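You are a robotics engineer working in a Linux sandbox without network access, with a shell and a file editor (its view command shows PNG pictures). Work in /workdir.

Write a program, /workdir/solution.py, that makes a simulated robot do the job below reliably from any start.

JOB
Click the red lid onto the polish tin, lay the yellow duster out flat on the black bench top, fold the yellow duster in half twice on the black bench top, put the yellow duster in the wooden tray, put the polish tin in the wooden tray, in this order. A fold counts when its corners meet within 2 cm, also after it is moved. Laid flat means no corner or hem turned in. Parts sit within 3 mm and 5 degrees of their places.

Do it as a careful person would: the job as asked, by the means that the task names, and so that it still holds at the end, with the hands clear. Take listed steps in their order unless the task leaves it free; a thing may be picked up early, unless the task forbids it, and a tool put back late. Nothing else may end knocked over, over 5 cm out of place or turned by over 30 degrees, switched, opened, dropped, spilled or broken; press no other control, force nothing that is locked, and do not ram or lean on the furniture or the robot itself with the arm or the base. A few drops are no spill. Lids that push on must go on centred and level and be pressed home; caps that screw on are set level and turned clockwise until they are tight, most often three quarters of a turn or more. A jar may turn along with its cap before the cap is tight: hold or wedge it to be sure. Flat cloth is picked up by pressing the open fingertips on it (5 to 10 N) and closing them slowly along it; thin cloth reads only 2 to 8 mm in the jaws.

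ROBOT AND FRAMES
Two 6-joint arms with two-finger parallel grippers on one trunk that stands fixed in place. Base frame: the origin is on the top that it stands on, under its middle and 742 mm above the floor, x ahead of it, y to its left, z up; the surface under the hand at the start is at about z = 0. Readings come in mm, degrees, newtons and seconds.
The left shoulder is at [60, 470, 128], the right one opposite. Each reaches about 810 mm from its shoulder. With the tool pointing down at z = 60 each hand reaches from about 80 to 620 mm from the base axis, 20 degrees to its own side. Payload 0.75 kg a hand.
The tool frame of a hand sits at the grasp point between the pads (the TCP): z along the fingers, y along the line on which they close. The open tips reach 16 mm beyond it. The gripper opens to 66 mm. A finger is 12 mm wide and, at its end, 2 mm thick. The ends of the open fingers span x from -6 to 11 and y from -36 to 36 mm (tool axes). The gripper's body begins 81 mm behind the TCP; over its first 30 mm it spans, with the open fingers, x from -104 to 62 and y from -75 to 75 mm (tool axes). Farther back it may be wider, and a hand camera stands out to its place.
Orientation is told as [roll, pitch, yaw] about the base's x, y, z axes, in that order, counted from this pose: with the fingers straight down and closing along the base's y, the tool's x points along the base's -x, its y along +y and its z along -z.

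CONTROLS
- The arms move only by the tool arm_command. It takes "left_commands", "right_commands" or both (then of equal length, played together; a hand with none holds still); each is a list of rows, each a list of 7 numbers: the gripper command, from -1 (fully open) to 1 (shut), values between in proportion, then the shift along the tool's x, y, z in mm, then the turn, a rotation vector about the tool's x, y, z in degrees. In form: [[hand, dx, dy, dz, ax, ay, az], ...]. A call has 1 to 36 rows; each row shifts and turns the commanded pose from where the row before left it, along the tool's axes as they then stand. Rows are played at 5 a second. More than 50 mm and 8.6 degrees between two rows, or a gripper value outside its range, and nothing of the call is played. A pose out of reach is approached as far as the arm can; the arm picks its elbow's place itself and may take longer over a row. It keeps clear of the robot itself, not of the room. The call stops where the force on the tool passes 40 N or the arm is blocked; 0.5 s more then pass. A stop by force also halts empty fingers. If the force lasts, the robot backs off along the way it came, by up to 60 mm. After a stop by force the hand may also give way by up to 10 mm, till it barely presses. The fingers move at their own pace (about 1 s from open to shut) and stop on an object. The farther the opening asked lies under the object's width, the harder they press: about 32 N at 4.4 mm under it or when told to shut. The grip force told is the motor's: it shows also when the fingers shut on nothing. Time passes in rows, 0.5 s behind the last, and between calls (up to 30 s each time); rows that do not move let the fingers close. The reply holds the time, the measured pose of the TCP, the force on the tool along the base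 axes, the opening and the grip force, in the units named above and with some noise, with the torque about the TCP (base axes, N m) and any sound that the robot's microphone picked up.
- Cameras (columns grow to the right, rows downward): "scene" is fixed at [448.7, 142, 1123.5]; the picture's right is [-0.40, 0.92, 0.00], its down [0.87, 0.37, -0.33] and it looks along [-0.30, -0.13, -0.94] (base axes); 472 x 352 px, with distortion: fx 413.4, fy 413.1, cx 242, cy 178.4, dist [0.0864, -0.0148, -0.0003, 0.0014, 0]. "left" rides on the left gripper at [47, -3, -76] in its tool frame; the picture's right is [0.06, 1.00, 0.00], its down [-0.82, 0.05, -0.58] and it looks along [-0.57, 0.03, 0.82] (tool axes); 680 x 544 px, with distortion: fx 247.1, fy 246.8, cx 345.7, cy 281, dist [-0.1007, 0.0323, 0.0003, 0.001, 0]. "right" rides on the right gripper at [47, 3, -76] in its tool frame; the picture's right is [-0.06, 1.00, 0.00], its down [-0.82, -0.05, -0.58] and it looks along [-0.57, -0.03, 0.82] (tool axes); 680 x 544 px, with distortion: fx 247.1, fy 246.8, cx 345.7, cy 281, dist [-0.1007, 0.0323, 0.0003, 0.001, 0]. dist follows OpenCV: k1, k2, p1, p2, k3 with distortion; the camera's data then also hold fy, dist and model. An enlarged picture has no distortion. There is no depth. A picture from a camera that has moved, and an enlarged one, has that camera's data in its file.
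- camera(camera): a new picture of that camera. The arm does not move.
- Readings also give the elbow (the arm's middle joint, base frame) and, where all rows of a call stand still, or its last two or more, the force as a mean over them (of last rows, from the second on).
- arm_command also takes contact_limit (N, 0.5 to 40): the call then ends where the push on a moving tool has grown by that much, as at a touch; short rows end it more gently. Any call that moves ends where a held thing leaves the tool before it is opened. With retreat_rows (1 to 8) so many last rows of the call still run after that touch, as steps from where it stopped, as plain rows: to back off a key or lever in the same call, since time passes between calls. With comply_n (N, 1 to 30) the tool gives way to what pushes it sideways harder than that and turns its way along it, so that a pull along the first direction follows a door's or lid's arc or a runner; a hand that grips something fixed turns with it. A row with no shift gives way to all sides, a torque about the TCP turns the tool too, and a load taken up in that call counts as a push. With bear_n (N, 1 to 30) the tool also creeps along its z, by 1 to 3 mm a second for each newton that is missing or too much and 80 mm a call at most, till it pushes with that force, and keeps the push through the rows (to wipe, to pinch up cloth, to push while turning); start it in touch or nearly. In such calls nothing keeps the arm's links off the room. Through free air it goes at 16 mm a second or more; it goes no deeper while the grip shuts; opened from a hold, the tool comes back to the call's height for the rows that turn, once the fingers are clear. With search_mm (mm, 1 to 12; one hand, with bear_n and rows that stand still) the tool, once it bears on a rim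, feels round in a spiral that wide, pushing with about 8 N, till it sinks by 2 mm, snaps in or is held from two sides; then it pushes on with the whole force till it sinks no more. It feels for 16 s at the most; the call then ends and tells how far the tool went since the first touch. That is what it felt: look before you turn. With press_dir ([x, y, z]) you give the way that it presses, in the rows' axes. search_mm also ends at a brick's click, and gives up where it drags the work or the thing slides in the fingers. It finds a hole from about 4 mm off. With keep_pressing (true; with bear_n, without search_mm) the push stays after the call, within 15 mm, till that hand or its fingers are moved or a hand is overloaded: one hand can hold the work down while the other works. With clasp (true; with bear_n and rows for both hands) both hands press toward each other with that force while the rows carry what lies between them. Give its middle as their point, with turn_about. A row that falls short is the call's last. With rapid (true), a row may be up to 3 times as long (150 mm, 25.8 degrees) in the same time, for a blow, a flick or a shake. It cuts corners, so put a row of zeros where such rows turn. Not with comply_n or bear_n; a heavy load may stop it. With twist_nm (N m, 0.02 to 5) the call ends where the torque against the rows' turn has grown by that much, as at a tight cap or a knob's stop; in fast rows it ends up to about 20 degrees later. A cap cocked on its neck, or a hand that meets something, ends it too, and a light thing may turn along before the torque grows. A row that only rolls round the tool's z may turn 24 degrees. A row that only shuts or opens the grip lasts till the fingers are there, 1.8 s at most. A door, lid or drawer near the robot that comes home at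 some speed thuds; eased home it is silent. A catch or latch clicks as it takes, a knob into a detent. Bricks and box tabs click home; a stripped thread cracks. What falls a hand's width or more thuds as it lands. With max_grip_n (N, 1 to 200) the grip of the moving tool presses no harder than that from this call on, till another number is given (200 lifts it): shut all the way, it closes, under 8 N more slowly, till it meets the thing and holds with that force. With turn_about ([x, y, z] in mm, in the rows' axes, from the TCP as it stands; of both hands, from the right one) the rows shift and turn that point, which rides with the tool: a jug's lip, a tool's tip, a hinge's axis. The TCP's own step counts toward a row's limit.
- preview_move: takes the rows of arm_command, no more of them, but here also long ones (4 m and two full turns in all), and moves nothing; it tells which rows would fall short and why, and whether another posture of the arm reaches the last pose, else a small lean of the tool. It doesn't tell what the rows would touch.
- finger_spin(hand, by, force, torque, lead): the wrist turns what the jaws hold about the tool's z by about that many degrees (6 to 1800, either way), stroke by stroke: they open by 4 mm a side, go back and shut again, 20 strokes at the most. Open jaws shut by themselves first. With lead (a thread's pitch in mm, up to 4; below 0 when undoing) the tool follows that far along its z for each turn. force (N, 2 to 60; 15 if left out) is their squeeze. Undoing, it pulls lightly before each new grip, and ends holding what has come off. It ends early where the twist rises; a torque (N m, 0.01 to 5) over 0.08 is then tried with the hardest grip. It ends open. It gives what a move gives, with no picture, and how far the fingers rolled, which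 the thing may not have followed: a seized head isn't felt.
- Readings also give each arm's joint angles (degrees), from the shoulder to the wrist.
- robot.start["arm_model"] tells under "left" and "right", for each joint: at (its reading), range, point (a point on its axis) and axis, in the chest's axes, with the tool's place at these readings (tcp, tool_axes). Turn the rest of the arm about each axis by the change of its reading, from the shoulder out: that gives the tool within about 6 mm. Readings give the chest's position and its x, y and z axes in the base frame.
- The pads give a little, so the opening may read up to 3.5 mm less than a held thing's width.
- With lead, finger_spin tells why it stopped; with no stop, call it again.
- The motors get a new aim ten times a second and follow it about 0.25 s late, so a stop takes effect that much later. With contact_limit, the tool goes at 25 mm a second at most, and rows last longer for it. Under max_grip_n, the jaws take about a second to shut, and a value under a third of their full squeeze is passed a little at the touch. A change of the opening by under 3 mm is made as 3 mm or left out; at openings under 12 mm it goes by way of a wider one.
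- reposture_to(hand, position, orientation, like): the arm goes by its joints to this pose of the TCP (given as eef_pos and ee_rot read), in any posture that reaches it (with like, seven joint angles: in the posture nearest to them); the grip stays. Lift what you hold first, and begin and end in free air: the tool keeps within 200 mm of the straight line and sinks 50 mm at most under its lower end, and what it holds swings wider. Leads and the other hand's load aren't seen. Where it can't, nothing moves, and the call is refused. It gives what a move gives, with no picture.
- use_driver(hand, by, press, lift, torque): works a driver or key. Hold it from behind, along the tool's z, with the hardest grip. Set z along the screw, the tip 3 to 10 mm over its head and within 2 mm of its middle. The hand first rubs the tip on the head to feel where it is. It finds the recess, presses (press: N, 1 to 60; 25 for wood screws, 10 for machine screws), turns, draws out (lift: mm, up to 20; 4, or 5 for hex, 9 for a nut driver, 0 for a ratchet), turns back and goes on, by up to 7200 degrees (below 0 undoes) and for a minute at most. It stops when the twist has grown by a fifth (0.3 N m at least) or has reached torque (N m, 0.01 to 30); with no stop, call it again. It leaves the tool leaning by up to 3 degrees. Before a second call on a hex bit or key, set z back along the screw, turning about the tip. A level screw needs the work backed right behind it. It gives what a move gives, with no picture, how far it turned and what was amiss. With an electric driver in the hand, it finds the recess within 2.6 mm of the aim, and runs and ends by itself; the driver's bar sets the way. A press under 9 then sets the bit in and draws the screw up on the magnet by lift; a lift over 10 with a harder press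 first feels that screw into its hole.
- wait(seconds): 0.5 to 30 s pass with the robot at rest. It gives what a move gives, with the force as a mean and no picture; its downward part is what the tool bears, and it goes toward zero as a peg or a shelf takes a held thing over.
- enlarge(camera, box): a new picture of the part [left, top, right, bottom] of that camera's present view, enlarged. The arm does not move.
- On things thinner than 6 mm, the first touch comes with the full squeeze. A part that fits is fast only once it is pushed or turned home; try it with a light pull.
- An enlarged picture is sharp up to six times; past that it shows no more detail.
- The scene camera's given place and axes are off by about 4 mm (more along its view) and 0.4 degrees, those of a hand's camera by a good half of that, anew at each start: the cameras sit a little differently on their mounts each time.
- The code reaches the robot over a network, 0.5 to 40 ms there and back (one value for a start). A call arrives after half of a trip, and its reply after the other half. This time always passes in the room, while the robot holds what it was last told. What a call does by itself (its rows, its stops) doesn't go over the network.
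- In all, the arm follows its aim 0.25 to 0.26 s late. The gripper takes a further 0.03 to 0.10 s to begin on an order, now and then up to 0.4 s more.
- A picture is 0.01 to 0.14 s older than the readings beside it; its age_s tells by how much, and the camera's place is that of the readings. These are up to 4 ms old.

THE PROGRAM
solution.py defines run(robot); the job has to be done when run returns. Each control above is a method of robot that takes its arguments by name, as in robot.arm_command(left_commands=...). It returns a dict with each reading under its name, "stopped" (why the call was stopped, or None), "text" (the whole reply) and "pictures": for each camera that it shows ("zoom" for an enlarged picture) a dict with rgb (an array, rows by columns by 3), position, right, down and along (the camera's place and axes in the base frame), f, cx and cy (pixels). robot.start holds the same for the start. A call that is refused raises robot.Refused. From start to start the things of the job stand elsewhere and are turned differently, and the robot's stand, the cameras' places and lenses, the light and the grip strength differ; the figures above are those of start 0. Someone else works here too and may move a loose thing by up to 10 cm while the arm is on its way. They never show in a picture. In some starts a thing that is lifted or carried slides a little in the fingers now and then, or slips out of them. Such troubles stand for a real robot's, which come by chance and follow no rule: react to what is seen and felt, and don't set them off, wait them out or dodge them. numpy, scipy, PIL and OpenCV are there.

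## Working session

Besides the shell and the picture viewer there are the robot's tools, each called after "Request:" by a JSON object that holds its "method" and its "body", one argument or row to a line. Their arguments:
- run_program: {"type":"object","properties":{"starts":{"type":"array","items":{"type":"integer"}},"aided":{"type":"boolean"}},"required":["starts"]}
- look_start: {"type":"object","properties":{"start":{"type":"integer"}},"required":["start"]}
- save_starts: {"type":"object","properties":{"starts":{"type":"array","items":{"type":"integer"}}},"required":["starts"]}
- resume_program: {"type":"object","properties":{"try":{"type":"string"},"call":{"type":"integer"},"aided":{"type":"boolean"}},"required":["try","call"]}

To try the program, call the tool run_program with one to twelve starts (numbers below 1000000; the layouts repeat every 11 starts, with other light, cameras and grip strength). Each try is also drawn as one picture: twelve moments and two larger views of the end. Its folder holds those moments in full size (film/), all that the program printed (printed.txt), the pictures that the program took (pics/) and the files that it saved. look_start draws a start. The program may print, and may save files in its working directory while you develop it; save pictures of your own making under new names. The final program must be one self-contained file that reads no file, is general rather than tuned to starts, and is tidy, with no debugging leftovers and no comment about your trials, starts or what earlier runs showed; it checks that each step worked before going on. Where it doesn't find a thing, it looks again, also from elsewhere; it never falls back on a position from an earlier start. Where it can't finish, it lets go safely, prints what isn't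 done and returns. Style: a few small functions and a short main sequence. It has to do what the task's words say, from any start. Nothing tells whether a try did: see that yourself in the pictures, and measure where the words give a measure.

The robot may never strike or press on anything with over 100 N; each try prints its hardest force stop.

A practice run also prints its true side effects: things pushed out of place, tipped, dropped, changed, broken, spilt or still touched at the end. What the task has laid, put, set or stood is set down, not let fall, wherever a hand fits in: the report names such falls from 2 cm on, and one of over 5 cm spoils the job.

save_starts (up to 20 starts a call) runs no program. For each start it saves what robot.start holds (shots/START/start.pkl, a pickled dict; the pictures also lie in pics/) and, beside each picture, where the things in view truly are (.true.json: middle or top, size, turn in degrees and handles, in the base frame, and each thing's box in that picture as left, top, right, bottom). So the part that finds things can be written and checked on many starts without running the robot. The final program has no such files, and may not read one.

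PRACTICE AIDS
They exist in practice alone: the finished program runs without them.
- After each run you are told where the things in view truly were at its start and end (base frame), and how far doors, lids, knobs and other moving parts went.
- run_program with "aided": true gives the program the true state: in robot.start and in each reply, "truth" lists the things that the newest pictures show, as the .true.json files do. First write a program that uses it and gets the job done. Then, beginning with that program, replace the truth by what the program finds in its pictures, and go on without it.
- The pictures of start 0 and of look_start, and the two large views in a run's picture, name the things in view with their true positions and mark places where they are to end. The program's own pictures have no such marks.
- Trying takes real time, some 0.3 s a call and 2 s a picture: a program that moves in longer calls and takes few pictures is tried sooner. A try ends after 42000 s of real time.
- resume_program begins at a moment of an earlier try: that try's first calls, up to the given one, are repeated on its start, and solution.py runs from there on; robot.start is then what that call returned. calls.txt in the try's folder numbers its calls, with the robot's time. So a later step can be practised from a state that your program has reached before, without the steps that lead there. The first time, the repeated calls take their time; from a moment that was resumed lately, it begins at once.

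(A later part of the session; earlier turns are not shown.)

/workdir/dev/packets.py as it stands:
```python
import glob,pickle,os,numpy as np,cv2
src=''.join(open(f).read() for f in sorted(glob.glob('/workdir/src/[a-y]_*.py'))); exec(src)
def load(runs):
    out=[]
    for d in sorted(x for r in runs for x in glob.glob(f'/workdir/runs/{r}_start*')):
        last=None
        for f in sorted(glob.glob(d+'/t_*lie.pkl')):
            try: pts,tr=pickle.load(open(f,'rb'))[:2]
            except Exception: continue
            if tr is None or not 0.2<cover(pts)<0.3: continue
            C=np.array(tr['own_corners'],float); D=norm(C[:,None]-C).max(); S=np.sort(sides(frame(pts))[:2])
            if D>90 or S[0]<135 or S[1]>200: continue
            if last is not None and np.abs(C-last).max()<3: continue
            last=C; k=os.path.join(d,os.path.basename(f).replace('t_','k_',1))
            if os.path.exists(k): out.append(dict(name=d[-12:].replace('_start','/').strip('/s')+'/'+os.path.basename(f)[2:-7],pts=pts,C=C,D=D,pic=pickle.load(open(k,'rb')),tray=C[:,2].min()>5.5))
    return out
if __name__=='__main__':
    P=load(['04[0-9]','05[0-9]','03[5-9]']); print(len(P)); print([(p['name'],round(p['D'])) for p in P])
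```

```bash
cd /workdir; grep -h -A14 '> scoop' runs/054_start210/log.txt runs/054_start100/log.txt | cut -c1-260 | head -90; cat dev/tiles.py
```

```text
> scoop t=363 16 9
   duster scoop rocked t=376 tips [[194.5, -13.1, 7.4], [197.8, -121.8, 7.5]] w=[52.0, 52.2] [[338, -141, 4], [340, -143, 5], [336, -145, 1], [337, -138, 2]] open 0.26 top 17.0 pairs 6 all 7 xy 7
   STOP t=378 stopped in row 6 (left hand): the held thing left the tool; the commanded pose is now the measured one {'left': (array([210.8, -14.4,   8.4]), [0.0, -2.0, 1.5]), 'right': (array([ 214.5, -116.3,   10.3]), [1.0, 1.8, 1.7])}
   duster scoop slid t=378 tips [[210.8, -14.4, 8.4], [214.5, -116.3, 10.3]] w=[14.8, 14.2] [[335, -139, 4], [335, -140, 6], [333, -144, 1], [334, -137, 2]] open 0.22 top 22.0 pairs 7 all 7 xy 7
   shut t=378 52 {'left': 14.8, 'right': 14.2}
   duster scoop higher t=381 tips [[210.6, -13.6, 13.6], [213.6, -117.0, 16.4]] w=[3.8, 8.5] [[343, -135, 4], [339, -137, 6], [341, -140, 1], [342, -133, 2]] open 0.23 top 29.0 pairs 6 all 7 xy 7
   duster scoop higher t=384 tips [[210.7, -13.7, 14.0], [211.9, -118.0, 22.4]] w=[3.8, 8.8] [[343, -135, 4], [340, -137, 6], [341, -140, 1], [342, -133, 2]] open 0.23 top 33.0 pairs 6 all 7 xy 7
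   duster scoop putback t=388 tips [[190.4, -16.1, 15.0], [188.9, -115.1, 15.2]] w=[51.8, 51.8] [[336, -136, 4], [333, -138, 6], [335, -140, 1], [336, -134, 2]] open 0.27 top 16.0 pairs 6 all 6 xy 6
   pinch t=389 (52, 9, 14, 0.7, (2.85, 5.6), 16) False left at [194.2 -16.4] closing -0 lean 25 w=51.8 right at [ 194.5 -118.3] closing 180 lean 38 w=51.8
   duster LIE 13 t=394 cover=0.250 sides=[152.6 151.1 149.  157.3] frame=[160.1 159.7] [[336, -136, 4], [333, -138, 6], [335, -140, 1], [336, -134, 2]] open 0.27 top 16.0 pairs 6 all 6 xy 6
   packet? True room -280
   tray [146. 230.   0.] 6 [145.0, 232.0, 14.0]
> scoop t=394 26 9
   duster scoop rocked t=407 tips [[189.5, -14.0, 7.8], [192.0, -114.2, 7.4]] w=[51.8, 52.0] [[336, -136, 4], [333, -138, 6], [335, -140, 1], [336, -134, 2]] open 0.27 top 15.0 pairs 6 all 6 xy 6
   duster scoop slid t=409 tips [[198.6, -14.2, 8.1], [203.8, -111.2, 8.0]] w=[26.0, 24.5] [[334, -133, 4], [330, -136, 6], [332, -138, 1], [333, -132, 2]] open 0.24 top 24.0 pairs 6 all 6 xy 6
   shut t=409 52 {'left': 26.0, 'right': 24.5}
   duster scoop higher t=412 tips [[200.9, -14.3, 11.4], [204.7, -110.5, 11.7]] w=[4.0, 8.8] [[338, -132, 5], [322, -137, 6], [336, -138, 1], [337, -131, 3]] open 0.22 top 27.0 pairs 15 all 17 xy 17
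   duster scoop higher t=415 tips [[201.1, -14.3, 11.7], [202.8, -113.8, 13.7]] w=[3.8, 9.2] [[341, -130, 5], [325, -136, 6], [339, -136, 1], [340, -129, 3]] open 0.23 top 29.0 pairs 15 all 17 xy 17
   duster scoop putback t=419 tips [[181.3, -10.3, 14.4], [181.2, -113.4, 11.9]] w=[52.2, 52.2] [[336, -131, 5], [320, -136, 6], [334, -137, 1], [335, -131, 3]] open 0.26 top 26.0 pairs 15 all 17 xy 17
   pinch t=420 (52, 9, 14, 0.7, (2.85, 5.6), 26) False left at [190.5 -17.4] closing 2 lean 27 w=52.2 right at [ 193.  -113.2] closing -178 lean 38 w=52.2
   duster LIE 14 t=424 cover=0.250 sides=[154.9 148.8 153.3 152.3] frame=[161.  158.4] [[336, -131, 5], [320, -136, 6], [334, -137, 1], [335, -131, 3]] open 0.26 top 26.0 pairs 15 all 17 xy 17
   packet? True room -277
   tray [146. 230.   0.] 6 [145.0, 232.0, 14.0]
> scoop t=424 20 16
   STOP t=437 stopped in row 2 (right hand): the force on the tool passed its limit at 48 N (the readings are from after the stop); the commanded pose is now the measured one {'left': (array([194.3, -13.6,   9.2]), [2.4, -4.1, -0.2]), 'right': (array([ 192.3, 
   duster scoop rocked t=438 tips [[194.9, -13.2, 10.0], [192.3, -104.3, 7.2]] w=[52.2, 52.0] [[337, -130, 5], [320, -135, 6], [334, -137, 1], [336, -130, 3]] open 0.27 top 26.0 pairs 15 all 18 xy 18
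   duster scoop slid t=439 tips [[202.1, -14.2, 8.5], [209.8, -99.5, 8.1]] w=[20.5, 19.5] [[336, -133, 5], [320, -137, 6], [334, -139, 1], [335, -133, 3]] open 0.24 top 25.0 pairs 15 all 17 xy 16
   shut t=441 52 {'left': 20.2, 'right': 19.5}
   duster scoop higher t=448 tips [[206.3, -14.6, 13.6], [209.5, -105.8, 11.0]] w=[3.0, 6.5] [[337, -118, 4], [321, -123, 5], [331, -147, 2], [333, -140, 6]] open 0.23 top 34.0 pairs 17 all 30 xy 30
   duster scoop higher t=460 tips [[207.2, -14.4, 14.2], [209.1, -106.2, 17.2]] w=[3.0, 7.8] [[337, -118, 4], [322, -123, 5], [332, -147, 1], [334, -140, 6]] open 0.23 top 34.0 pairs 16 all 30 xy 29
   duster scoop putback t=464 tips [[188.3, -16.2, 18.3], [185.9, -106.3, 12.8]] w=[51.8, 51.5] [[334, -120, 4], [318, -125, 5], [328, -149, 1], [329, -142, 6]] open 0.26 top 33.0 pairs 17 all 30 xy 30
   pinch t=465 (52, 16, 14, 0.7, (2.85, 5.6), 20) False left at [193.3 -15. ] closing 0 lean 29 w=51.8 right at [ 193.1 -105.4] closing -180 lean 38 w=51.5
   duster LIE 15 t=470 cover=0.248 sides=[148.7 148.4 152.7 155.9] frame=[161.6 159.2] [[334, -120, 4], [318, -125, 5], [328, -149, 1], [329, -142, 6]] open 0.26 top 33.0 pairs 17 all 30 xy 30
   packet? True room -287
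> unfold t=470
   duster LIE 16 t=470 cover=0.250 sides=[148.8 149.9 154.2 155.1] frame=[162.2 159.7] [[334, -120, 4], [318, -125, 5], [328, -149, 1], [329, -142, 6]] open 0.26 top 33.0 pairs 17 all 30 xy 30
> sheet +x twist 8 length 156 worth 1.14
   pinch t=486 (48, 10, 0, 0.7, (0, inf), 0) True left at [305.7 -20.2] closing -8 lean 28 w=3.8 right at [ 290.9 -123.5] closing 172 lean 28 w=3.5
--
> scoop t=490 26 9
   duster scoop rocked t=503 tips [[189.5, -6.6, 7.5], [191.8, -110.3, 7.1]] w=[51.9, 52.1] [[334, -131, 3], [321, -115, 6], [328, -128, 2], [336, -123, 3]] open 0.25 top 21.0 pairs 15 all 21 xy 21
   duster scoop slid t=505 tips [[202.1, -7.1, 7.9], [202.8, -107.7, 7.9]] w=[24.8, 24.2] [[330, -130, 3], [317, -114, 6], [324, -126, 2], [331, -121, 2]] open 0.23 top 22.0 pairs 14 all 21 xy 21
   shut t=505 52 {'left': 24.8, 'right': 24.2}
   duster scoop higher t=508 tips [[203.7, -6.4, 8.7], [205.3, -105.0, 14.9]] w=[8.0, 4.3] [[333, -126, 4], [317, -111, 6], [327, -124, 2], [334, -119, 3]] open 0.22 top 27.0 pairs 17 all 22 xy 22
   duster scoop higher t=515 tips [[204.0, -2.2, 9.1], [205.5, -105.5, 14.7]] w=[4.5, 4.3] [[333, -130, 4], [318, -114, 6], [327, -127, 2], [334, -122, 3]] open 0.21 top 31.0 pairs 16 all 22 xy 22
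   pinch t=516 (52, 9, 14, 0.7, (2.85, 5.6), 26) True left at [187.3  -9.5] closing -0 lean 25 w=4.3 right at [ 188.4 -108.1] closing 180 lean 38 w=4.2
   duster scoop lifted t=516 tips [[203.0, -1.1, 28.4], [203.8, -109.7, 29.3]] w=[4.3, 4.2] [[329, -132, 4], [314, -116, 6], [323, -130, 2], [331, -125, 3]] open 0.21 top 50.0 pairs 17 all 22 xy 22
   duster hang w=[4.3, 4.1] [[317, 163, 43], [313, 176, 60], [297, 163, 35], [298, 166, 40]] open 0.07 top 205.0 pairs 22 all 32 xy 21
   duster scoop down t=524 tips [[119.3, 264.3, 23.7], [132.6, 167.5, 22.6]] w=[4.3, 4.1] [[264, 153, 7], [266, 155, 8], [258, 161, 8], [247, 172, 10]] open 0.23 top 45.0 pairs 16 all 26 xy 25
   duster LIE 23 t=531 cover=0.250 sides=[151.4 153.2 151.7 154.1] frame=[156.3 165.4] [[256, 146, 7], [257, 148, 8], [250, 154, 8], [240, 165, 11]] open 0.26 top 22.0 pairs 15 all 25 xy 25
   packet? True room 9
   tray [142. 230.   0.] 6 [145.0, 232.0, 14.0]
> unfold t=531
   duster LIE 24 t=531 cover=0.251 sides=[151.5 154.9 152.  154.3] frame=[156.8 165.8] [[256, 146, 7], [257, 148, 8], [250, 154, 8], [240, 165, 11]] open 0.26 top 22.0 pairs 15 all 25 xy 25
--
> scoop t=913 20 16
   STOP t=926 stopped in row 2 (right hand): the force on the tool passed its limit at 49 N (the readings are from after the stop); the commanded pose is now the measured one {'left': (array([192. , -10.9,   8.5]), [0.8, -1.9, 3.1]), 'right': (array([ 189.7, -
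   duster scoop rocked t=927 tips [[193.1, -11.5, 9.5], [190.9, -112.0, 7.3]] w=[52.4, 51.9] [[338, -138, 10], [336, -139, 10], [331, -146, 7], [337, -137, 8]] open 0.26 top 16.0 pairs 9 all 11 xy 11
   duster scoop slid t=930 tips [[203.8, -12.9, 7.8], [206.6, -108.1, 8.0]] w=[19.9, 20.2] [[338, -136, 9], [334, -137, 10], [331, -143, 6], [337, -135, 7]] open 0.24 top 21.0 pairs 8 all 10 xy 10
   shut t=932 52 {'left': 20.0, 'right': 20.4}
   duster scoop higher t=934 tips [[206.6, -11.4, 12.3], [207.5, -115.0, 11.6]] w=[6.2, 10.4] [[342, -137, 12], [334, -140, 9], [336, -144, 7], [341, -136, 9]] open 0.24 top 25.0 pairs 5 all 10 xy 9
   duster scoop higher t=942 tips [[209.6, -10.0, 17.1], [207.8, -117.6, 16.1]] w=[4.1, 4.1] [[346, -135, 15], [331, -141, 6], [342, -142, 7], [346, -133, 10]] open 0.23 top 31.0 pairs 11 all 18 xy 17
   pinch t=943 (52, 16, 14, 0.7, (2.85, 5.6), 20) True left at [190.7 -13.8] closing -0 lean 25 w=3.8 right at [ 190.1 -116.4] closing 180 lean 38 w=4.1
   duster scoop lifted t=943 tips [[207.9, -8.3, 36.1], [207.7, -119.2, 37.5]] w=[3.8, 4.1] [[340, -132, 15], [325, -138, 5], [336, -140, 6], [340, -130, 10]] open 0.21 top 53.0 pairs 11 all 19 xy 17
   duster hang w=[3.8, 3.9] [[338, 167, 39], [319, 153, 63], [315, 169, 32], [318, 168, 36]] open 0.07 top 198.0 pairs 34 all 35 xy 24
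   duster scoop down t=951 tips [[120.7, 268.8, 21.7], [127.6, 163.2, 21.0]] w=[4.3, 4.1] [[273, 160, 18], [252, 147, 7], [263, 162, 11], [257, 177, 10]] open 0.24 top 37.0 pairs 25 all 31 xy 30
   duster LIE 39 t=958 cover=0.264 sides=[148.9 151.9 162.3 153. ] frame=[167.4 168.5] [[270, 158, 20], [249, 145, 7], [260, 159, 12], [254, 174, 10]] open 0.27 top 29.0 pairs 25 all 30 xy 29
   packet? False room 11
   tray [142. 230.   0.] 6 [145.0, 232.0, 14.0]
> unfold t=958
import sys; sys.path.insert(0,'dev')
from packets import *
def tile(d,n,size=440,half=200,mid=None):
    pic=pickle.load(open(f'/workdir/runs/{d}/k_{n}.pkl','rb')); s=1 if int(d.split('start')[1])%11==7 else -1
    g=Map(vec(235,170*s) if mid is None else mid,half,2*half/size); im=g.draw(pic,pic['rgb'],z=3)[0]
    im=np.ascontiguousarray(im.transpose(1,0,2)[::-1,::-1]); im=cv2.resize(im,(size,size)); cv2.putText(im,f'{d[-3:]} {n}',(4,14),0,0.5,(255,255,255),1); return im
def sheet(tiles,cols,name):
    while len(tiles)%cols: tiles.append(np.zeros_like(tiles[0]))
    cv2.imwrite(name,np.vstack([np.hstack(tiles[i:i+cols]) for i in range(0,len(tiles),cols)])[...,::-1])
if __name__=='__main__':
    sheet([tile('054_start'+d,f'{n:02d}lie') for d,ns in (('203',(12,15,17,24)),('210',(20,21,23,33)),('108',(20,24,29,39))) for n in ns],4,'/tmp/v.png')
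```

```bash
cd /workdir; ls runs/054_start210 | tr '\n' ' ' | cut -c1-3000; echo; grep -n 'fold_again\|LIE' runs/054_start210/log.txt | cut -c1-120 | head -30; grep -n '' runs/054_start210/calls.txt | sed -n '1,5p'
```

```text
calls.txt film film.png k_01lie.pkl k_01lie.png k_02lie.pkl k_02lie.png k_03hang.pkl k_03hang.png k_03lie.pkl k_03lie.png k_04hang.pkl k_04hang.png k_04lie.pkl k_04lie.png k_04taut.pkl k_04taut.png k_05hang.pkl k_05hang.png k_05lie.pkl k_05lie.png k_05taut.pkl k_05taut.png k_06lie.pkl k_06lie.png k_07hang.pkl k_07hang.png k_07lie.pkl k_07lie.png k_08hang.pkl k_08hang.png k_08lie.pkl k_08lie.png k_09lie.pkl k_09lie.png k_10hang.pkl k_10hang.png k_10hangfar.pkl k_10hangfar.png k_10lie.pkl k_10lie.png k_10lifted_left.pkl k_10lifted_left.png k_10lifted_right.pkl k_10lifted_right.png k_10lifted_zoom.pkl k_10lifted_zoom.png k_11hang.pkl k_11hang.png k_11hangfar.pkl k_11hangfar.png k_11lie.pkl k_11lie.png k_11lifted_left.pkl k_11lifted_left.png k_11lifted_right.pkl k_11lifted_right.png k_11lifted_zoom.pkl k_11lifted_zoom.png k_12lie.pkl k_12lie.png k_13lie.pkl k_13lie.png k_14lie.pkl k_14lie.png k_15lie.pkl k_15lie.png k_16hang.pkl k_16hang.png k_16lie.pkl k_16lie.png k_16taut.pkl k_16taut.png k_17lie.pkl k_17lie.png k_18lie.pkl k_18lie.png k_19hang.pkl k_19hang.png k_19lie.pkl k_19lie.png k_19taut.pkl k_19taut.png k_20lie.pkl k_20lie.png k_21hang.pkl k_21hang.png k_21lie.pkl k_21lie.png k_22lie.pkl k_22lie.png k_23lie.pkl k_23lie.png k_24lie.pkl k_24lie.png k_25lie.pkl k_25lie.png k_26hang.pkl k_26hang.png k_26lie.pkl k_26lie.png k_27lie.pkl k_27lie.png k_28lie.pkl k_28lie.png k_29lie.pkl k_29lie.png k_30lie.pkl k_30lie.png k_31hang.pkl k_31hang.png k_31lie.pkl k_31lie.png k_32lie.pkl k_32lie.png k_33lie.pkl k_33lie.png k_34lie.pkl k_34lie.png k_35lie.pkl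 k_35lie.png k_36hang.pkl k_36hang.png k_36lie.pkl k_36lie.png k_37lie.pkl k_37lie.png k_38lie.pkl k_38lie.png k_39lie.pkl k_39lie.png k_40lie.pkl k_40lie.png k_41hang.pkl k_41hang.png k_41lie.pkl k_41lie.png k_42lie.pkl k_42lie.png k_43lie.pkl k_43lie.png k_44lie.pkl k_44lie.png k_45lie.pkl k_45lie.png log.txt pics printed.txt solution.py t_01lie.pkl t_02lie.pkl t_03lie.pkl t_04lie.pkl t_05lie.pkl t_06lie.pkl t_07lie.pkl t_08lie.pkl t_09lie.pkl t_10lie.pkl t_11lie.pkl t_12lie.pkl t_13lie.pkl t_14lie.pkl t_15lie.pkl t_16lie.pkl t_17lie.pkl t_18lie.pkl t_19lie.pkl t_20lie.pkl t_21lie.pkl t_22lie.pkl t_23lie.pkl t_24lie.pkl t_25lie.pkl t_26lie.pkl t_27lie.pkl t_28lie.pkl t_29lie.pkl t_30lie.pkl t_31lie.pkl t_32lie.pkl t_33lie.pkl t_34lie.pkl t_35lie.pkl t_36lie.pkl t_37lie.pkl t_38lie.pkl t_39lie.pkl t_40lie.pkl t_41lie.pkl t_42lie.pkl t_43lie.pkl t_44lie.pkl t_45lie.pkl 

9:   duster LIE 1 t=56 cover=0.176 sides=[112.  142.7  98.6 145. ] frame=[148.9 163.8] [[-80, -84, 1], [-99, 50, 2], [-1
10:   duster LIE 2 t=56 cover=0.171 sides=[111.2 139.9  95.7 143.6] frame=[146.6 161.3] [[-80, -84, 1], [-99, 50, 2], [-
12:   duster LIE 3 t=86 cover=0.360 sides=[304.5 138.6 178.9 144.6] frame=[311.1 184.2] [[339, -151, 1], [176, -263, 1],
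16:   duster LIE 4 t=117 cover=0.625 sides=[146.7 289.1 266.3 255.8] frame=[267.2 292.4] [[355, -287, 1], [119, -339, 1]
23:   duster LIE 5 t=153 cover=0.883 sides=[310.3 277.6 253.7 294.7] frame=[315.3 300.3] [[344, -300, 1], [77, -299, 1],
31:   duster LIE 6 t=191 cover=0.571 sides=[213.2 257.7 228.7 249.3] frame=[240.6 284.4] [[136, -155, 4], [155, -27, 1],
33:   duster LIE 7 t=208 cover=0.707 sides=[219.9 290.5 207.  312.5] frame=[243.  333.2] [[55, -157, 1], [74, -24, 1], [
37:   duster LIE 8 t=241 cover=0.949 sides=[299.7 234.6 307.1 307.2] frame=[315.9 314.5] [[404, -327, 2], [117, -279, 1]
42:   duster LIE 9 t=273 cover=0.826 sides=[303.8 253.  307.  257.8] frame=[316.8 264.2] [[413, -318, -49], [154, -327, 
44:   duster LIE 10 t=290 cover=1.006 sides=[310.4 310.1 302.6 311.9] frame=[317.4 319. ] [[383, -328, 2], [71, -329, 1]
55:   duster LIE 11 t=327 cover=0.503 sides=[315.9 152.9 310.6 152.1] frame=[319.8 158.4] [[392, -164, 1], [396, -167, 3
57:> fold_again t=327 . 0
58:   duster fold_again rocked t=339 tips [[232.7, -41.1, 8.6], [239.7, -153.3, 7.3]] w=[45.5, 46.0] [[395, -160, 1], [4
59:   duster fold_again slid t=346 tips [[236.0, -41.5, 8.8], [241.6, -152.5, 7.1]] w=[3.2, 6.5] [[380, -163, 1], [382, 
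62:   duster fold_again lifted t=349 tips [[224.7, -38.6, 12.6], [229.9, -153.4, 22.5]] w=[3.0, 3.5] [[368, -165, 1], [3
64:   duster fold_again down t=357 tips [[197.8, -11.9, 15.4], [196.7, -123.1, 19.0]] w=[3.2, 3.5] [[336, -145, 4], [338
65:< fold_again True
66:   duster LIE 12 t=363 cover=0.250 sides=[153.3 148.7 154.8 156.1] frame=[159.9 158.7] [[336, -142, 4], [338, -144, 5
78:   duster LIE 13 t=394 cover=0.250 sides=[152.6 151.1 149.  157.3] frame=[160.1 159.7] [[336, -136, 4], [333, -138, 6
89:   duster LIE 14 t=424 cover=0.250 sides=[154.9 148.8 153.3 152.3] frame=[161.  158.4] [[336, -131, 5], [320, -136, 6
101:   duster LIE 15 t=470 cover=0.248 sides=[148.7 148.4 152.7 155.9] frame=[161.6 159.2] [[334, -120, 4], [318, -125, 
104:   duster LIE 16 t=470 cover=0.250 sides=[148.8 149.9 154.2 155.1] frame=[162.2 159.7] [[334, -120, 4], [318, -125, 
111:   duster LIE 17 t=504 cover=0.306 sides=[192.7 117.4 252.2 123.2] frame=[266.2 160.5] [[384, -149, 1], [355, -162, 
113:   duster LIE 18 t=504 cover=0.305 sides=[189.1 122.9 252.4 124.1] frame=[267.  160.8] [[384, -149, 1], [355, -162, 
116:   duster LIE 19 t=536 cover=0.583 sides=[142.8 261.6 253.4 281.3] frame=[296.3 292.6] [[392, -147, 2], [339, -423, 
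122:   duster LIE 20 t=572 cover=0.904 sides=[299.4 282.2 262.7 299.1] frame=[309.9 315.8] [[347, -314, 1], [140, -301, 
125:   duster LIE 21 t=589 cover=0.941 sides=[282.3 268.8 299.6 306.5] frame=[317.3 316.8] [[315, -322, 1], [101, -303, 
130:   duster LIE 22 t=622 cover=0.811 sides=[310.3 259.5 304.2 222.1] frame=[313.  267.8] [[151, -336, 1], [191, -57, 1
132:   duster LIE 23 t=639 cover=0.995 sides=[280.  313.6 309.5 300.3] frame=[317.8 316.7] [[68, -329, 1], [83, -42, 1],
136:   duster LIE 24 t=653 cover=0.990 sides=[278.1 313.1 309.8 300.2] frame=[317.7 316.6] [[55, -317, 1], [73, -32, 1],
1:1 1.9 s arm_command
2:2 2.0 s camera
3:3 2.8 s camera
4:4 4.3 s arm_command
5:5 5.6 s arm_command
```

```bash
cd /workdir; python3 - <<'E'
import cv2,numpy as np
d='runs/054_start210/'
ims=[cv2.resize(cv2.imread(d+f'k_{n}.png'),(680,544)) for n in ('11lie','11lifted_zoom','11lifted_left','11lifted_right','11hangfar','12lie')]
cv2.imwrite('/tmp/v.png',np.vstack([np.hstack(ims[:3]),np.hstack(ims[3:])]))
E
```

```text
(no output)
```

View /tmp/v.png

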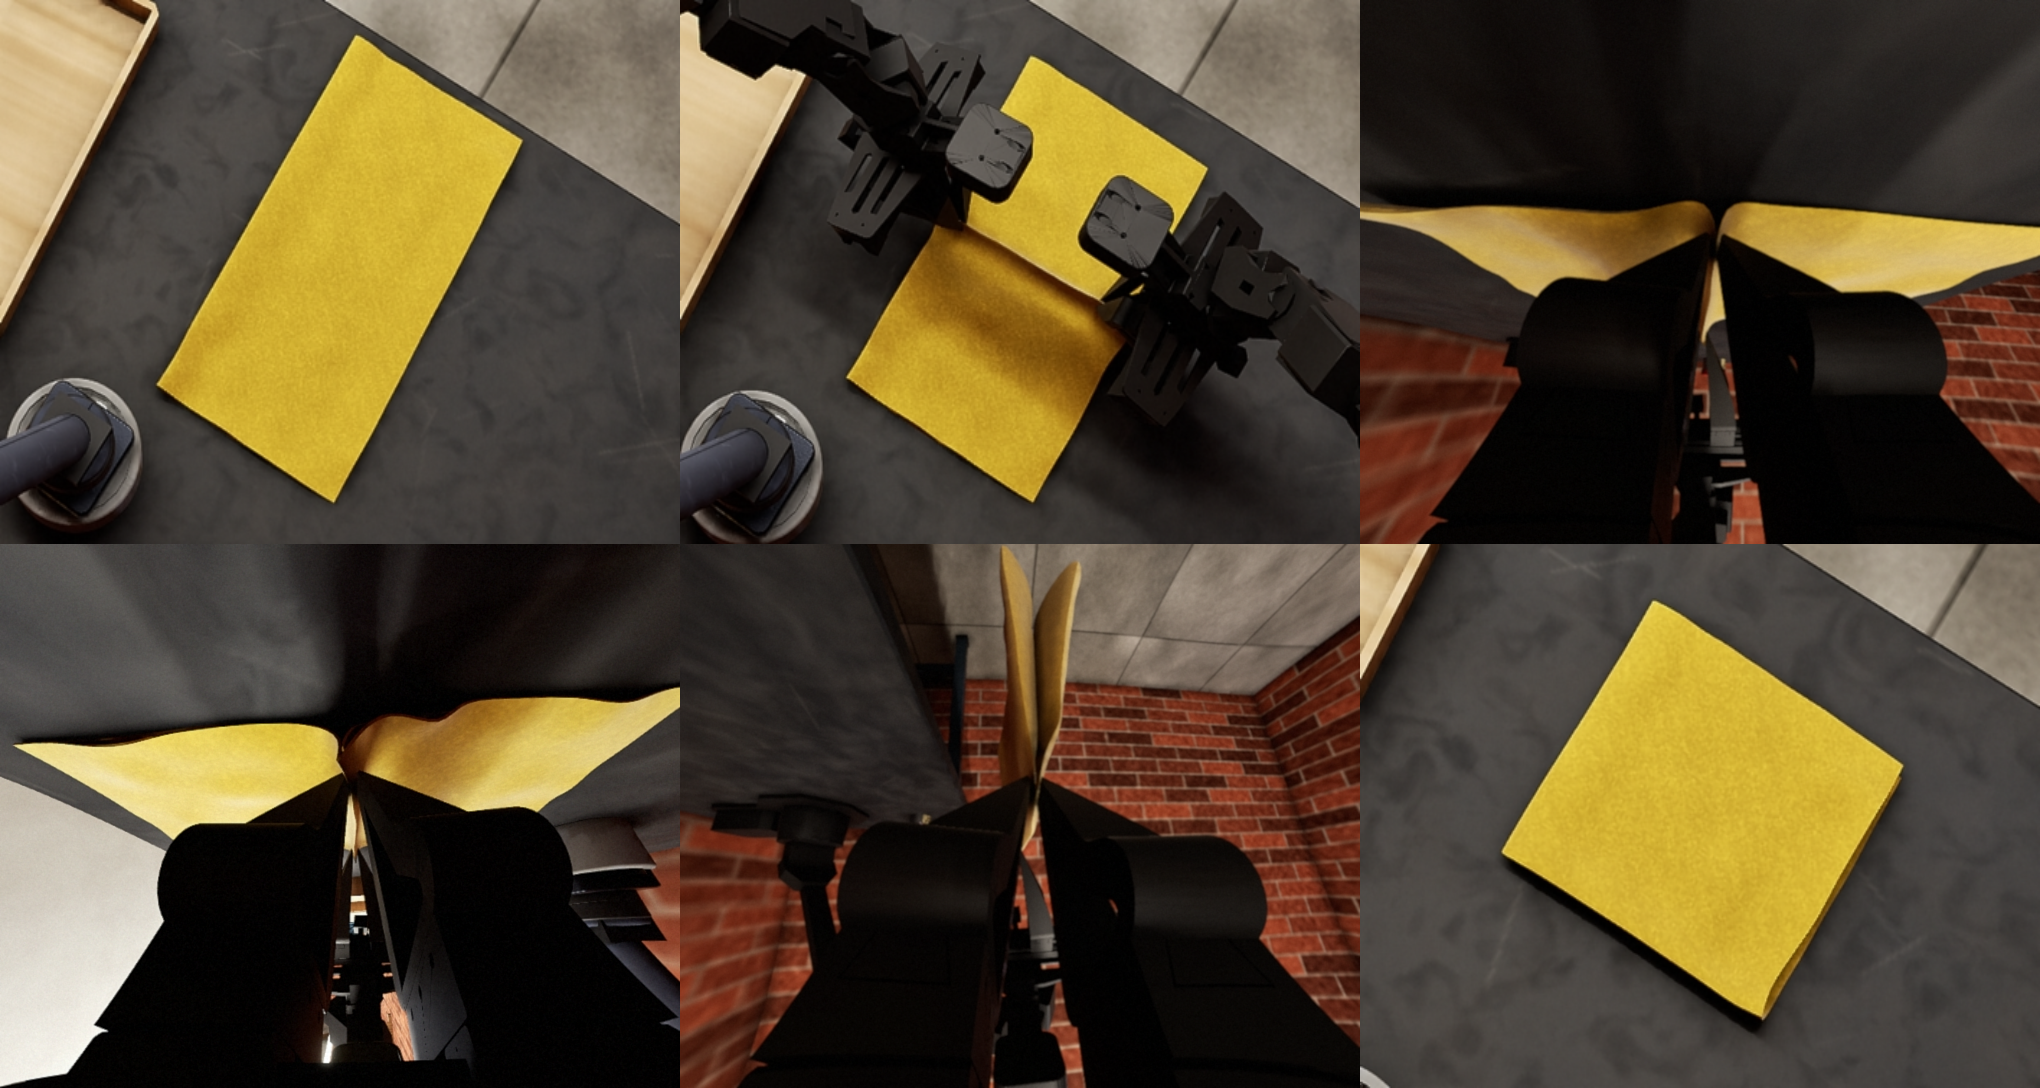

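```bash
cd /workdir; for r in 045 046 047 048 050 051 052; do for d in runs/${r}_*; do echo "=== $d"; grep -h 'duster\|^>\|pinch\|shut' $d/log.txt | sed -E 's/sides=\[[^]]*\] //; s/cover=//' | cut -c1-210 | tail -22; done; done | head -190
```

```text
=== runs/045_start100
   duster LIE 1 t=274 0.998 frame=[319.1 317. ] [[71, -323, 1], [79, -11, 1], [394, -18, 2], [386, -321, 6]] open 0.98 top 9.0 pairs 312 all 444 xy 444
   pinch t=295 (47, 10, 0) True left at [233.6 -22.5] closing -2 lean 0 w=2.7 right at [ 224.8 -319.7] closing 178 lean 0 w=2.4
   duster LIE 2 t=386 0.497 frame=[159.8 321.4] [[325, -324, 1], [309, -8, 1], [331, -6, 1], [336, -317, 3]] open 0.52 top 18.0 pairs 22 all 318 xy 318
=== runs/046_start100
   duster LIE 1 t=274 0.998 frame=[319.1 316.9] [[71, -323, 1], [79, -11, 1], [394, -18, 2], [386, -321, 6]] open 0.98 top 9.0 pairs 312 all 444 xy 444
> fold_once t=274 .
   pinch t=295 (47, 10, 0) True left at [233.7 -22.5] closing -2 lean 0 w=2.7 right at [ 224.6 -319.7] closing 178 lean 0 w=2.4
   duster hang w=[2.7, 2.5] [[389, -224, 21], [81, -258, 38], [82, -256, 28], [382, -223, 20]] open 0.11 top 180.0 pairs 10 all 310 xy 310
   duster LIE 2 t=311 0.503 frame=[320.5 158.2] [[399, -167, 3], [86, -173, 1], [84, -169, 1], [393, -159, 1]] open 0.52 top 16.0 pairs 10 all 315 xy 315
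> fold_again t=311 .
   pinch t=333 (46, 21, 28) True left at [235.9 -37.7] closing 1 lean 30 w=4.3 right at [ 238.5 -151.7] closing -179 lean 30 w=3.4
   duster hang w=[4.3, 3.4] [[528, -174, 26], [504, -169, 35], [510, -168, 25], [527, -163, 26]] open 0.07 top 183.0 pairs 12 all 26 xy 25
   duster LIE 3 t=347 0.251 frame=[160.9 158.8] [[336, -165, 4], [327, -163, 2], [333, -160, 3], [336, -157, 3]] open 0.27 top 21.0 pairs 8 all 11 xy 11
> slide_into_tray t=347 .
> steer t=347 right [256.7 -89.    0. ] [206.4  -0.5   0. ] -83.84356542864263
   duster LIE 4 t=363 0.252 frame=[160.2 159.4] [[140, -83, 4], [141, -75, 2], [145, -81, 3], [148, -83, 3]] open 0.26 top 21.0 pairs 8 all 11 xy 11
> tow t=363 . [-0.1  1.   0. ] [181.8 234.2   0. ] 31
   pinch t=379 (47, 9, 0) True left at [200.   66.7] closing 96 lean 6 w=8.8
   duster up [[142, -79, 4], [144, -79, 3], [149, -85, 3], [151, -87, 4]] open 0.25 top 25.0 pairs 3 all 12 xy 12
   duster high [[130, -15, 3], [133, -15, 2], [138, -21, 3], [141, -23, 4]] open 0.2 top 90.0 pairs 4 all 14 xy 14
   duster towed [[110, 163, 7], [119, 152, 9], [124, 146, 9], [127, 145, 10]] open 0.26 top 36.0 pairs 14 all 25 xy 25
   duster LIE 5 t=390 0.258 frame=[165.1 164.7] [[110, 163, 7], [119, 152, 9], [124, 146, 9], [127, 145, 10]] open 0.27 top 28.0 pairs 14 all 25 xy 25
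=== runs/047_start100
   duster LIE 1 t=274 0.998 frame=[319.1 316.9] [[71, -323, 1], [79, -11, 1], [394, -18, 2], [386, -321, 6]] open 0.98 top 9.0 pairs 312 all 444 xy 444
> fold_once t=274 .
   pinch t=295 (47, 10, 0) True left at [233.7 -22.5] closing -2 lean 0 w=2.7 right at [ 224.6 -319.7] closing 178 lean 0 w=2.5
   duster hang w=[2.5, 2.5] [[393, -238, 21], [83, -266, 40], [85, -266, 31], [383, -225, 21]] open 0.12 top 182.0 pairs 16 all 312 xy 311
   duster LIE 2 t=310 0.500 frame=[321.1 157.4] [[401, -162, 3], [89, -171, 2], [88, -169, 1], [396, -152, 1]] open 0.51 top 17.0 pairs 11 all 313 xy 313
> fold_again t=310 .
   pinch t=330 (46, 21, 28) True left at [236.6 -35. ] closing 2 lean 30 w=2.8 right at [ 240.4 -148.8] closing -178 lean 30 w=3.4
   duster hang w=[2.7, 3.4] [[526, -182, 26], [507, -181, 31], [507, -177, 23], [525, -171, 22]] open 0.07 top 180.0 pairs 12 all 22 xy 21
   duster LIE 3 t=345 0.246 frame=[159.2 158. ] [[337, -164, 4], [328, -166, 3], [334, -160, 3], [338, -152, 3]] open 0.25 top 20.0 pairs 9 all 17 xy 17
> slide_into_tray t=345 .
> steer t=345 right [258.3 -88.3   0. ] [336.9 -17.    0. ] 167.17902679446934
   duster LIE 4 t=363 0.247 frame=[157.8 160.4] [[282, 84, 4], [291, 85, 3], [283, 81, 3], [277, 74, 3]] open 0.26 top 20.0 pairs 9 all 18 xy 18
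> tow t=363 . [-0.5  0.9  0. ] Tray(middle=array([142., 230.,   0.]), length=array([1. , 0.1, 0. ]), across=array([-0.1,  1. , -0. ])) [179.8 234.    0. ]
   pinch t=382 (66.0, 6, 0) True left at [289.   60.4] closing 32 lean 0 w=3.6
   duster up [[281, 90, 36], [286, 83, 5], [285, 85, 16], [287, 78, 22]] open 0.22 top 44.0 pairs 19 all 32 xy 13
   duster high [[243, 161, 91], [247, 152, 61], [246, 154, 72], [247, 148, 77]] open 0.19 top 99.0 pairs 20 all 32 xy 14
   duster towed [[102, 317, 46], [108, 308, 16], [106, 310, 27], [109, 305, 32]] open 0.2 top 54.0 pairs 20 all 32 xy 14
   duster LIE 5 t=392 0.210 frame=[149.4 172.7] [[98, 321, 30], [101, 304, 7], [100, 307, 10], [102, 306, 19]] open 0.23 top 39.0 pairs 19 all 29 xy 17
=== runs/048_start100
   duster LIE 2 t=310 0.500 frame=[320.8 157.3] [[401, -165, 2], [88, -172, 1], [84, -165, 1], [395, -156, 1]] open 0.51 top 17.0 pairs 11 all 317 xy 317
> fold_again t=310 .
   pinch t=334 (46, 21, 28) True left at [237.1 -37.9] closing 1 lean 30 w=2.9 right at [ 239.8 -150.9] closing -179 lean 30 w=3.2
   duster hang w=[2.7, 3.2] [[516, -165, 21], [504, -164, 25], [504, -160, 17], [517, -155, 19]] open 0.07 top 177.0 pairs 10 all 17 xy 16
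   duster LIE 3 t=348 0.254 frame=[158.9 169.7] [[335, -159, 1], [329, -148, 2], [335, -141, 2], [337, -147, 3]] open 0.27 top 24.0 pairs 12 all 18 xy 18
   pinch t=364 (46, 9, 0) True right at [186.7 -80.6] closing -179 lean 6 w=4.2
   duster up [[336, -162, 1], [335, -151, 2], [340, -144, 2], [343, -150, 4]] open 0.24 top 32.0 pairs 11 all 18 xy 18
   duster hang [[375, -138, 13], [334, -147, 7], [336, -148, 7], [364, -135, 6]] open 0.08 top 164.0 pairs 13 all 42 xy 42
   duster down [[332, -158, 2], [322, -151, 1], [320, -152, 2], [337, -144, 1]] open 0.24 top 35.0 pairs 15 all 19 xy 19
   duster LIE 4 t=379 0.244 frame=[162.6 157. ] [[333, -158, 2], [322, -151, 1], [321, -153, 2], [337, -144, 1]] open 0.26 top 30.0 pairs 15 all 18 xy 18
   pinch t=394 (46, 9, 0) True right at [190.4 -75.2] closing 178 lean 11 w=3.5
   duster up [[332, -163, 3], [323, -157, 1], [322, -158, 2], [338, -150, 1]] open 0.23 top 39.0 pairs 14 all 18 xy 18
   duster hang [[345, -150, 22], [330, -144, 23], [330, -146, 25], [337, -141, 21]] open 0.07 top 176.0 pairs 12 all 16 xy 16
   duster down [[326, -151, 1], [307, -146, 1], [314, -146, 2], [325, -142, 1]] open 0.23 top 44.0 pairs 9 all 20 xy 20
   duster LIE 5 t=409 0.247 frame=[162.  162.2] [[326, -151, 1], [307, -146, 1], [314, -146, 2], [325, -142, 1]] open 0.26 top 30.0 pairs 9 all 20 xy 20
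   pinch t=427 (38, 9, 0) True left at [175.9 -78.4] closing -1 lean 16 w=4.3
   duster up [[316, -150, 3], [308, -144, 1], [314, -143, 2], [325, -138, 2]] open 0.23 top 25.0 pairs 12 all 18 xy 18
   duster hang [[263, 198, 19], [257, 182, 13], [259, 175, 16], [259, 191, 7]] open 0.09 top 172.0 pairs 14 all 24 xy 23
   duster down [[265, 196, 9], [249, 174, 10], [255, 174, 12], [268, 194, 7]] open 0.23 top 48.0 pairs 6 all 28 xy 28
   duster LIE 6 t=442 0.237 frame=[160.8 159.8] [[268, 192, 8], [249, 174, 9], [256, 174, 11], [268, 194, 7]] open 0.25 top 41.0 pairs 7 all 28 xy 28
> steer t=442 left [151.2 260.6   6. ] [210.3 210.6   6. ] 0
   duster LIE 7 t=456 0.220 frame=[156.1 149.8] [[309, 150, 8], [295, 135, 10], [301, 136, 11], [308, 151, 7]] open 0.24 top 40.0 pairs 6 all 21 xy 21
=== runs/050_start100
   duster LIE 1 t=274 0.998 frame=[319.1 317. ] [[71, -323, 1], [79, -11, 1], [394, -18, 2], [386, -321, 6]] open 0.98 top 9.0 pairs 312 all 444 xy 444
> fold_once t=274 .
   pinch t=291 (47, 10, 0, 0) True left at [233.6 -22.5] closing -2 lean 0 w=2.4 right at [ 224.8 -319.7] closing 178 lean 0 w=2.2
   duster hang w=[2.4, 2.0] [[388, -221, 20], [81, -263, 34], [74, -263, 35], [377, -222, 20]] open 0.1 top 179.0 pairs 11 all 317 xy 317
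   duster LIE 2 t=306 0.498 frame=[322.2 156.4] [[397, -161, 1], [86, -174, 1], [77, -158, 1], [389, -147, 1]] open 0.51 top 19.0 pairs 18 all 320 xy 320
> fold_again t=306 .
   shut t=325 46 {'left': 7.8, 'right': 2.2}
   shut t=335 51 {'right': 3.1}
   pinch t=336 (46, 21, 28, 2.95) True left at [232.1 -37.4] closing 3 lean 30 w=2.9 right at [ 237.1 -149.2] closing -177 lean 30 w=2.4
   duster hang w=[2.9, 2.4] [[538, -127, 26], [517, -147, 35], [514, -138, 23], [535, -118, 25]] open 0.09 top 179.0 pairs 15 all 36 xy 34
   duster LIE 3 t=350 0.246 frame=[160.6 167.5] [[342, -129, 2], [323, -143, 6], [335, -129, 1], [337, -117, 2]] open 0.26 top 29.0 pairs 19 all 30 xy 30
> put_in_tray t=350 .
   shut t=368 46 {'left': 5.7, 'right': 8.3}
   pinch t=369 (46, 9, 14, 2.95) True left at [181.4 -17.9] closing 2 lean 27 w=3.8 right at [ 184.8 -123. ] closing -178 lean 31 w=2.2
   duster up w=[3.8, 2.2] [[350, -123, 2], [330, -139, 6], [341, -125, 1], [345, -111, 2]] open 0.24 top 27.0 pairs 18 all 32 xy 32
   duster hang w=[3.6, 2.2] [[277, 161, 45], [268, 159, 40], [260, 228, 7], [260, 218, 17]] open 0.09 top 200.0 pairs 14 all 79 xy 69
   duster hangs w=[3.6, 2.2] [[277, 161, 45], [268, 159, 40], [260, 228, 7], [260, 218, 17]] open 0.09 top 200.0 pairs 14 all 79 xy 69
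   duster down w=[3.6, 2.2] [[215, 155, 7], [213, 169, 8], [269, 248, 7], [221, 217, 7]] open 0.3 top 44.0 pairs 57 all 108 xy 108
   duster LIE 4 t=384 0.304 frame=[201.3 201. ] [[215, 156, 7], [212, 169, 8], [269, 248, 7], [221, 217, 7]] open 0.31 top 42.0 pairs 57 all 107 xy 107
=== runs/051_start100
   duster LIE 1 t=274 0.998 frame=[319.1 316.9] [[71, -323, 1], [79, -11, 1], [394, -18, 2], [386, -321, 6]] open 0.98 top 9.0 pairs 312 all 444 xy 444
> fold_once t=274 .
   pinch t=295 (47, 10, 0, 0) True left at [233.7 -22.5] closing -2 lean 0 w=2.7 right at [ 224.6 -319.7] closing 178 lean 0 w=2.5
   duster hang w=[2.7, 2.5] [[388, -218, 21], [82, -260, 39], [82, -259, 29], [382, -219, 21]] open 0.12 top 181.0 pairs 10 all 309 xy 309
   duster LIE 2 t=311 0.504 frame=[320.7 158.2] [[409, -160, 2], [98, -192, 2], [96, -191, 1], [402, -153, 1]] open 0.51 top 16.0 pairs 10 all 315 xy 315
> fold_again t=311 .
   shut t=328 46 {'left': 2.1, 'right': 3.9}
   shut t=343 51 {'left': 9.8}
   pinch t=344 (46, 21, 28, 2.85) True left at [234.5 -44.2] closing 6 lean 30 w=3.1 right at [ 245.8 -158.7] closing -174 lean 30 w=3.8
   duster hang w=[2.9, 3.8] [[533, -151, 29], [518, -130, 28], [520, -134, 23], [536, -145, 25]] open 0.1 top 181.0 pairs 8 all 26 xy 26
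   duster LIE 3 t=358 0.259 frame=[176.8 162.1] [[330, -157, 1], [327, -138, 1], [333, -134, 2], [332, -149, 1]] open 0.27 top 21.0 pairs 8 all 23 xy 23
   pinch t=376 (54, 9, 14, 0) False left at [191.5  -6.8] closing -4 lean 29 w=0.0 right at [ 188.7 -109.7] closing 176 lean 32 w=9.5
   duster LIE 4 t=383 0.252 frame=[177.  161.3] [[340, -164, 1], [334, -144, 1], [340, -140, 2], [340, -156, 1]] open 0.27 top 25.0 pairs 8 all 24 xy 24
   pinch t=407 (54, 9, 14, 0) True left at [198.2 -13.6] closing -3 lean 14 w=1.5 right at [ 204.7 -105. ] closing 177 lean 47 w=6.0
   duster LIE 5 t=415 0.249 frame=[180.9 163.8] [[340, -179, 1], [341, -154, 2], [347, -150, 2], [346, -165, 1]] open 0.27 top 29.0 pairs 15 all 30 xy 30
   pinch t=433 (54, 9, 14, 0) True left at [209.6 -21.2] closing -6 lean 23 w=1.8 right at [ 214.9 -101.5] closing 174 lean 38 w=8.3
   duster LIE 6 t=441 0.254 frame=[181.5 160.6] [[351, -171, 1], [352, -146, 2], [358, -141, 2], [358, -157, 1]] open 0.27 top 28.0 pairs 16 all 31 xy 31
=== runs/052_start100
   duster LIE 1 t=274 0.998 frame=[319.1 316.9] [[71, -323, 1], [79, -11, 1], [394, -18, 2], [386, -321, 6]] open 0.98 top 9.0 pairs 312 all 444 xy 444
> fold_once t=274 .
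   pinch t=295 (47, 10, 0, 0) True left at [233.7 -22.5] closing -2 lean 0 w=2.7 right at [ 224.6 -319.7] closing 178 lean 0 w=2.5
   duster hang w=[2.7, 2.5] [[389, -223, 21], [82, -259, 38], [81, -250, 28], [383, -223, 20]] open 0.11 top 181.0 pairs 13 all 310 xy 309
   duster LIE 2 t=311 0.507 frame=[320.8 158.6] [[407, -163, 3], [96, -192, 2], [93, -190, 1], [399, -159, 1]] open 0.51 top 15.0 pairs 9 all 315 xy 315
> fold_again t=311 .
   shut t=329 46 {'left': 2.0, 'right': 3.5}
   pinch t=331 (46, 21, 28, 2.85) True left at [234.3 -44.7] closing 5 lean 30 w=2.0 right at [ 245.4 -159.9] closing -175 lean 30 w=3.5
   duster hang w=[2.0, 3.5] [[533, -143, 22], [512, -141, 27], [517, -148, 22], [531, -139, 21]] open 0.1 top 177.0 pairs 10 all 22 xy 21
   duster LIE 3 t=345 0.245 frame=[157.4 164.7] [[342, -129, 5], [330, -137, 3], [335, -135, 3], [340, -129, 4]] open 0.26 top 26.0 pairs 5 all 15 xy 14
   pinch t=360 (52, 9, 14, 0) True left at [186.7 -15.9] closing 3 lean 31 w=3.6 right at [ 191.2 -112.2] closing -177 lean 32 w=3.6
   duster up w=[3.6, 3.6] [[344, -130, 5], [332, -140, 3], [339, -137, 3], [344, -131, 4]] open 0.22 top 35.0 pairs 8 all 16 xy 16
   duster hang w=[3.4, 3.6] [[398, -146, 38], [388, -143, 26], [385, -153, 36], [395, -145, 36]] open 0.07 top 182.0 pairs 14 all 16 xy 15
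   duster hangs w=[3.4, 3.6] [[398, -146, 38], [388, -143, 26], [385, -153, 36], [395, -145, 36]] open 0.07 top 182.0 pairs 14 all 16 xy 15
   duster down w=[3.5, 3.6] [[346, -143, 5], [344, -149, 1], [343, -151, 3], [346, -145, 4]] open 0.22 top 33.0 pairs 3 all 9 xy 9
   duster LIE 4 t=373 0.248 frame=[164.2 157.5] [[346, -144, 5], [343, -149, 1], [342, -152, 3], [345, -146, 4]] open 0.26 top 15.0 pairs 4 all 9 xy 9
   pinch t=390 (52, 9, 14, 0) True left at [201.8 -16.4] closing -3 lean 22 w=5.0 right at [ 197.6 -113.6] closing 177 lean 41 w=10.5
   duster up w=[5.0, 10.5] [[344, -137, 6], [350, -139, 2], [349, -142, 3], [351, -133, 4]] open 0.22 top 32.0 pairs 8 all 9 xy 9
   duster hang w=[4.9, 10.4] [[387, 156, 55], [368, 164, 31], [385, 186, 22], [394, 194, 21]] open 0.09 top 197.0 pairs 32 all 51 xy 40
   duster hangs w=[4.9, 10.4] [[387, 156, 55], [368, 164, 31], [385, 186, 22], [394, 194, 21]] open 0.09 top 197.0 pairs 32 all 51 xy 40
   duster down w=[4.9, 10.5] [[289, 171, 9], [305, 172, 11], [323, 219, 38], [322, 211, 38]] open 0.25 top 42.0 pairs 16 all 66 xy 59
   duster LIE 5 t=405 0.264 frame=[185.2 169.9] [[284, 167, 9], [302, 171, 12], [320, 217, 38], [319, 209, 38]] open 0.27 top 40.0 pairs 19 all 68 xy 62
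```

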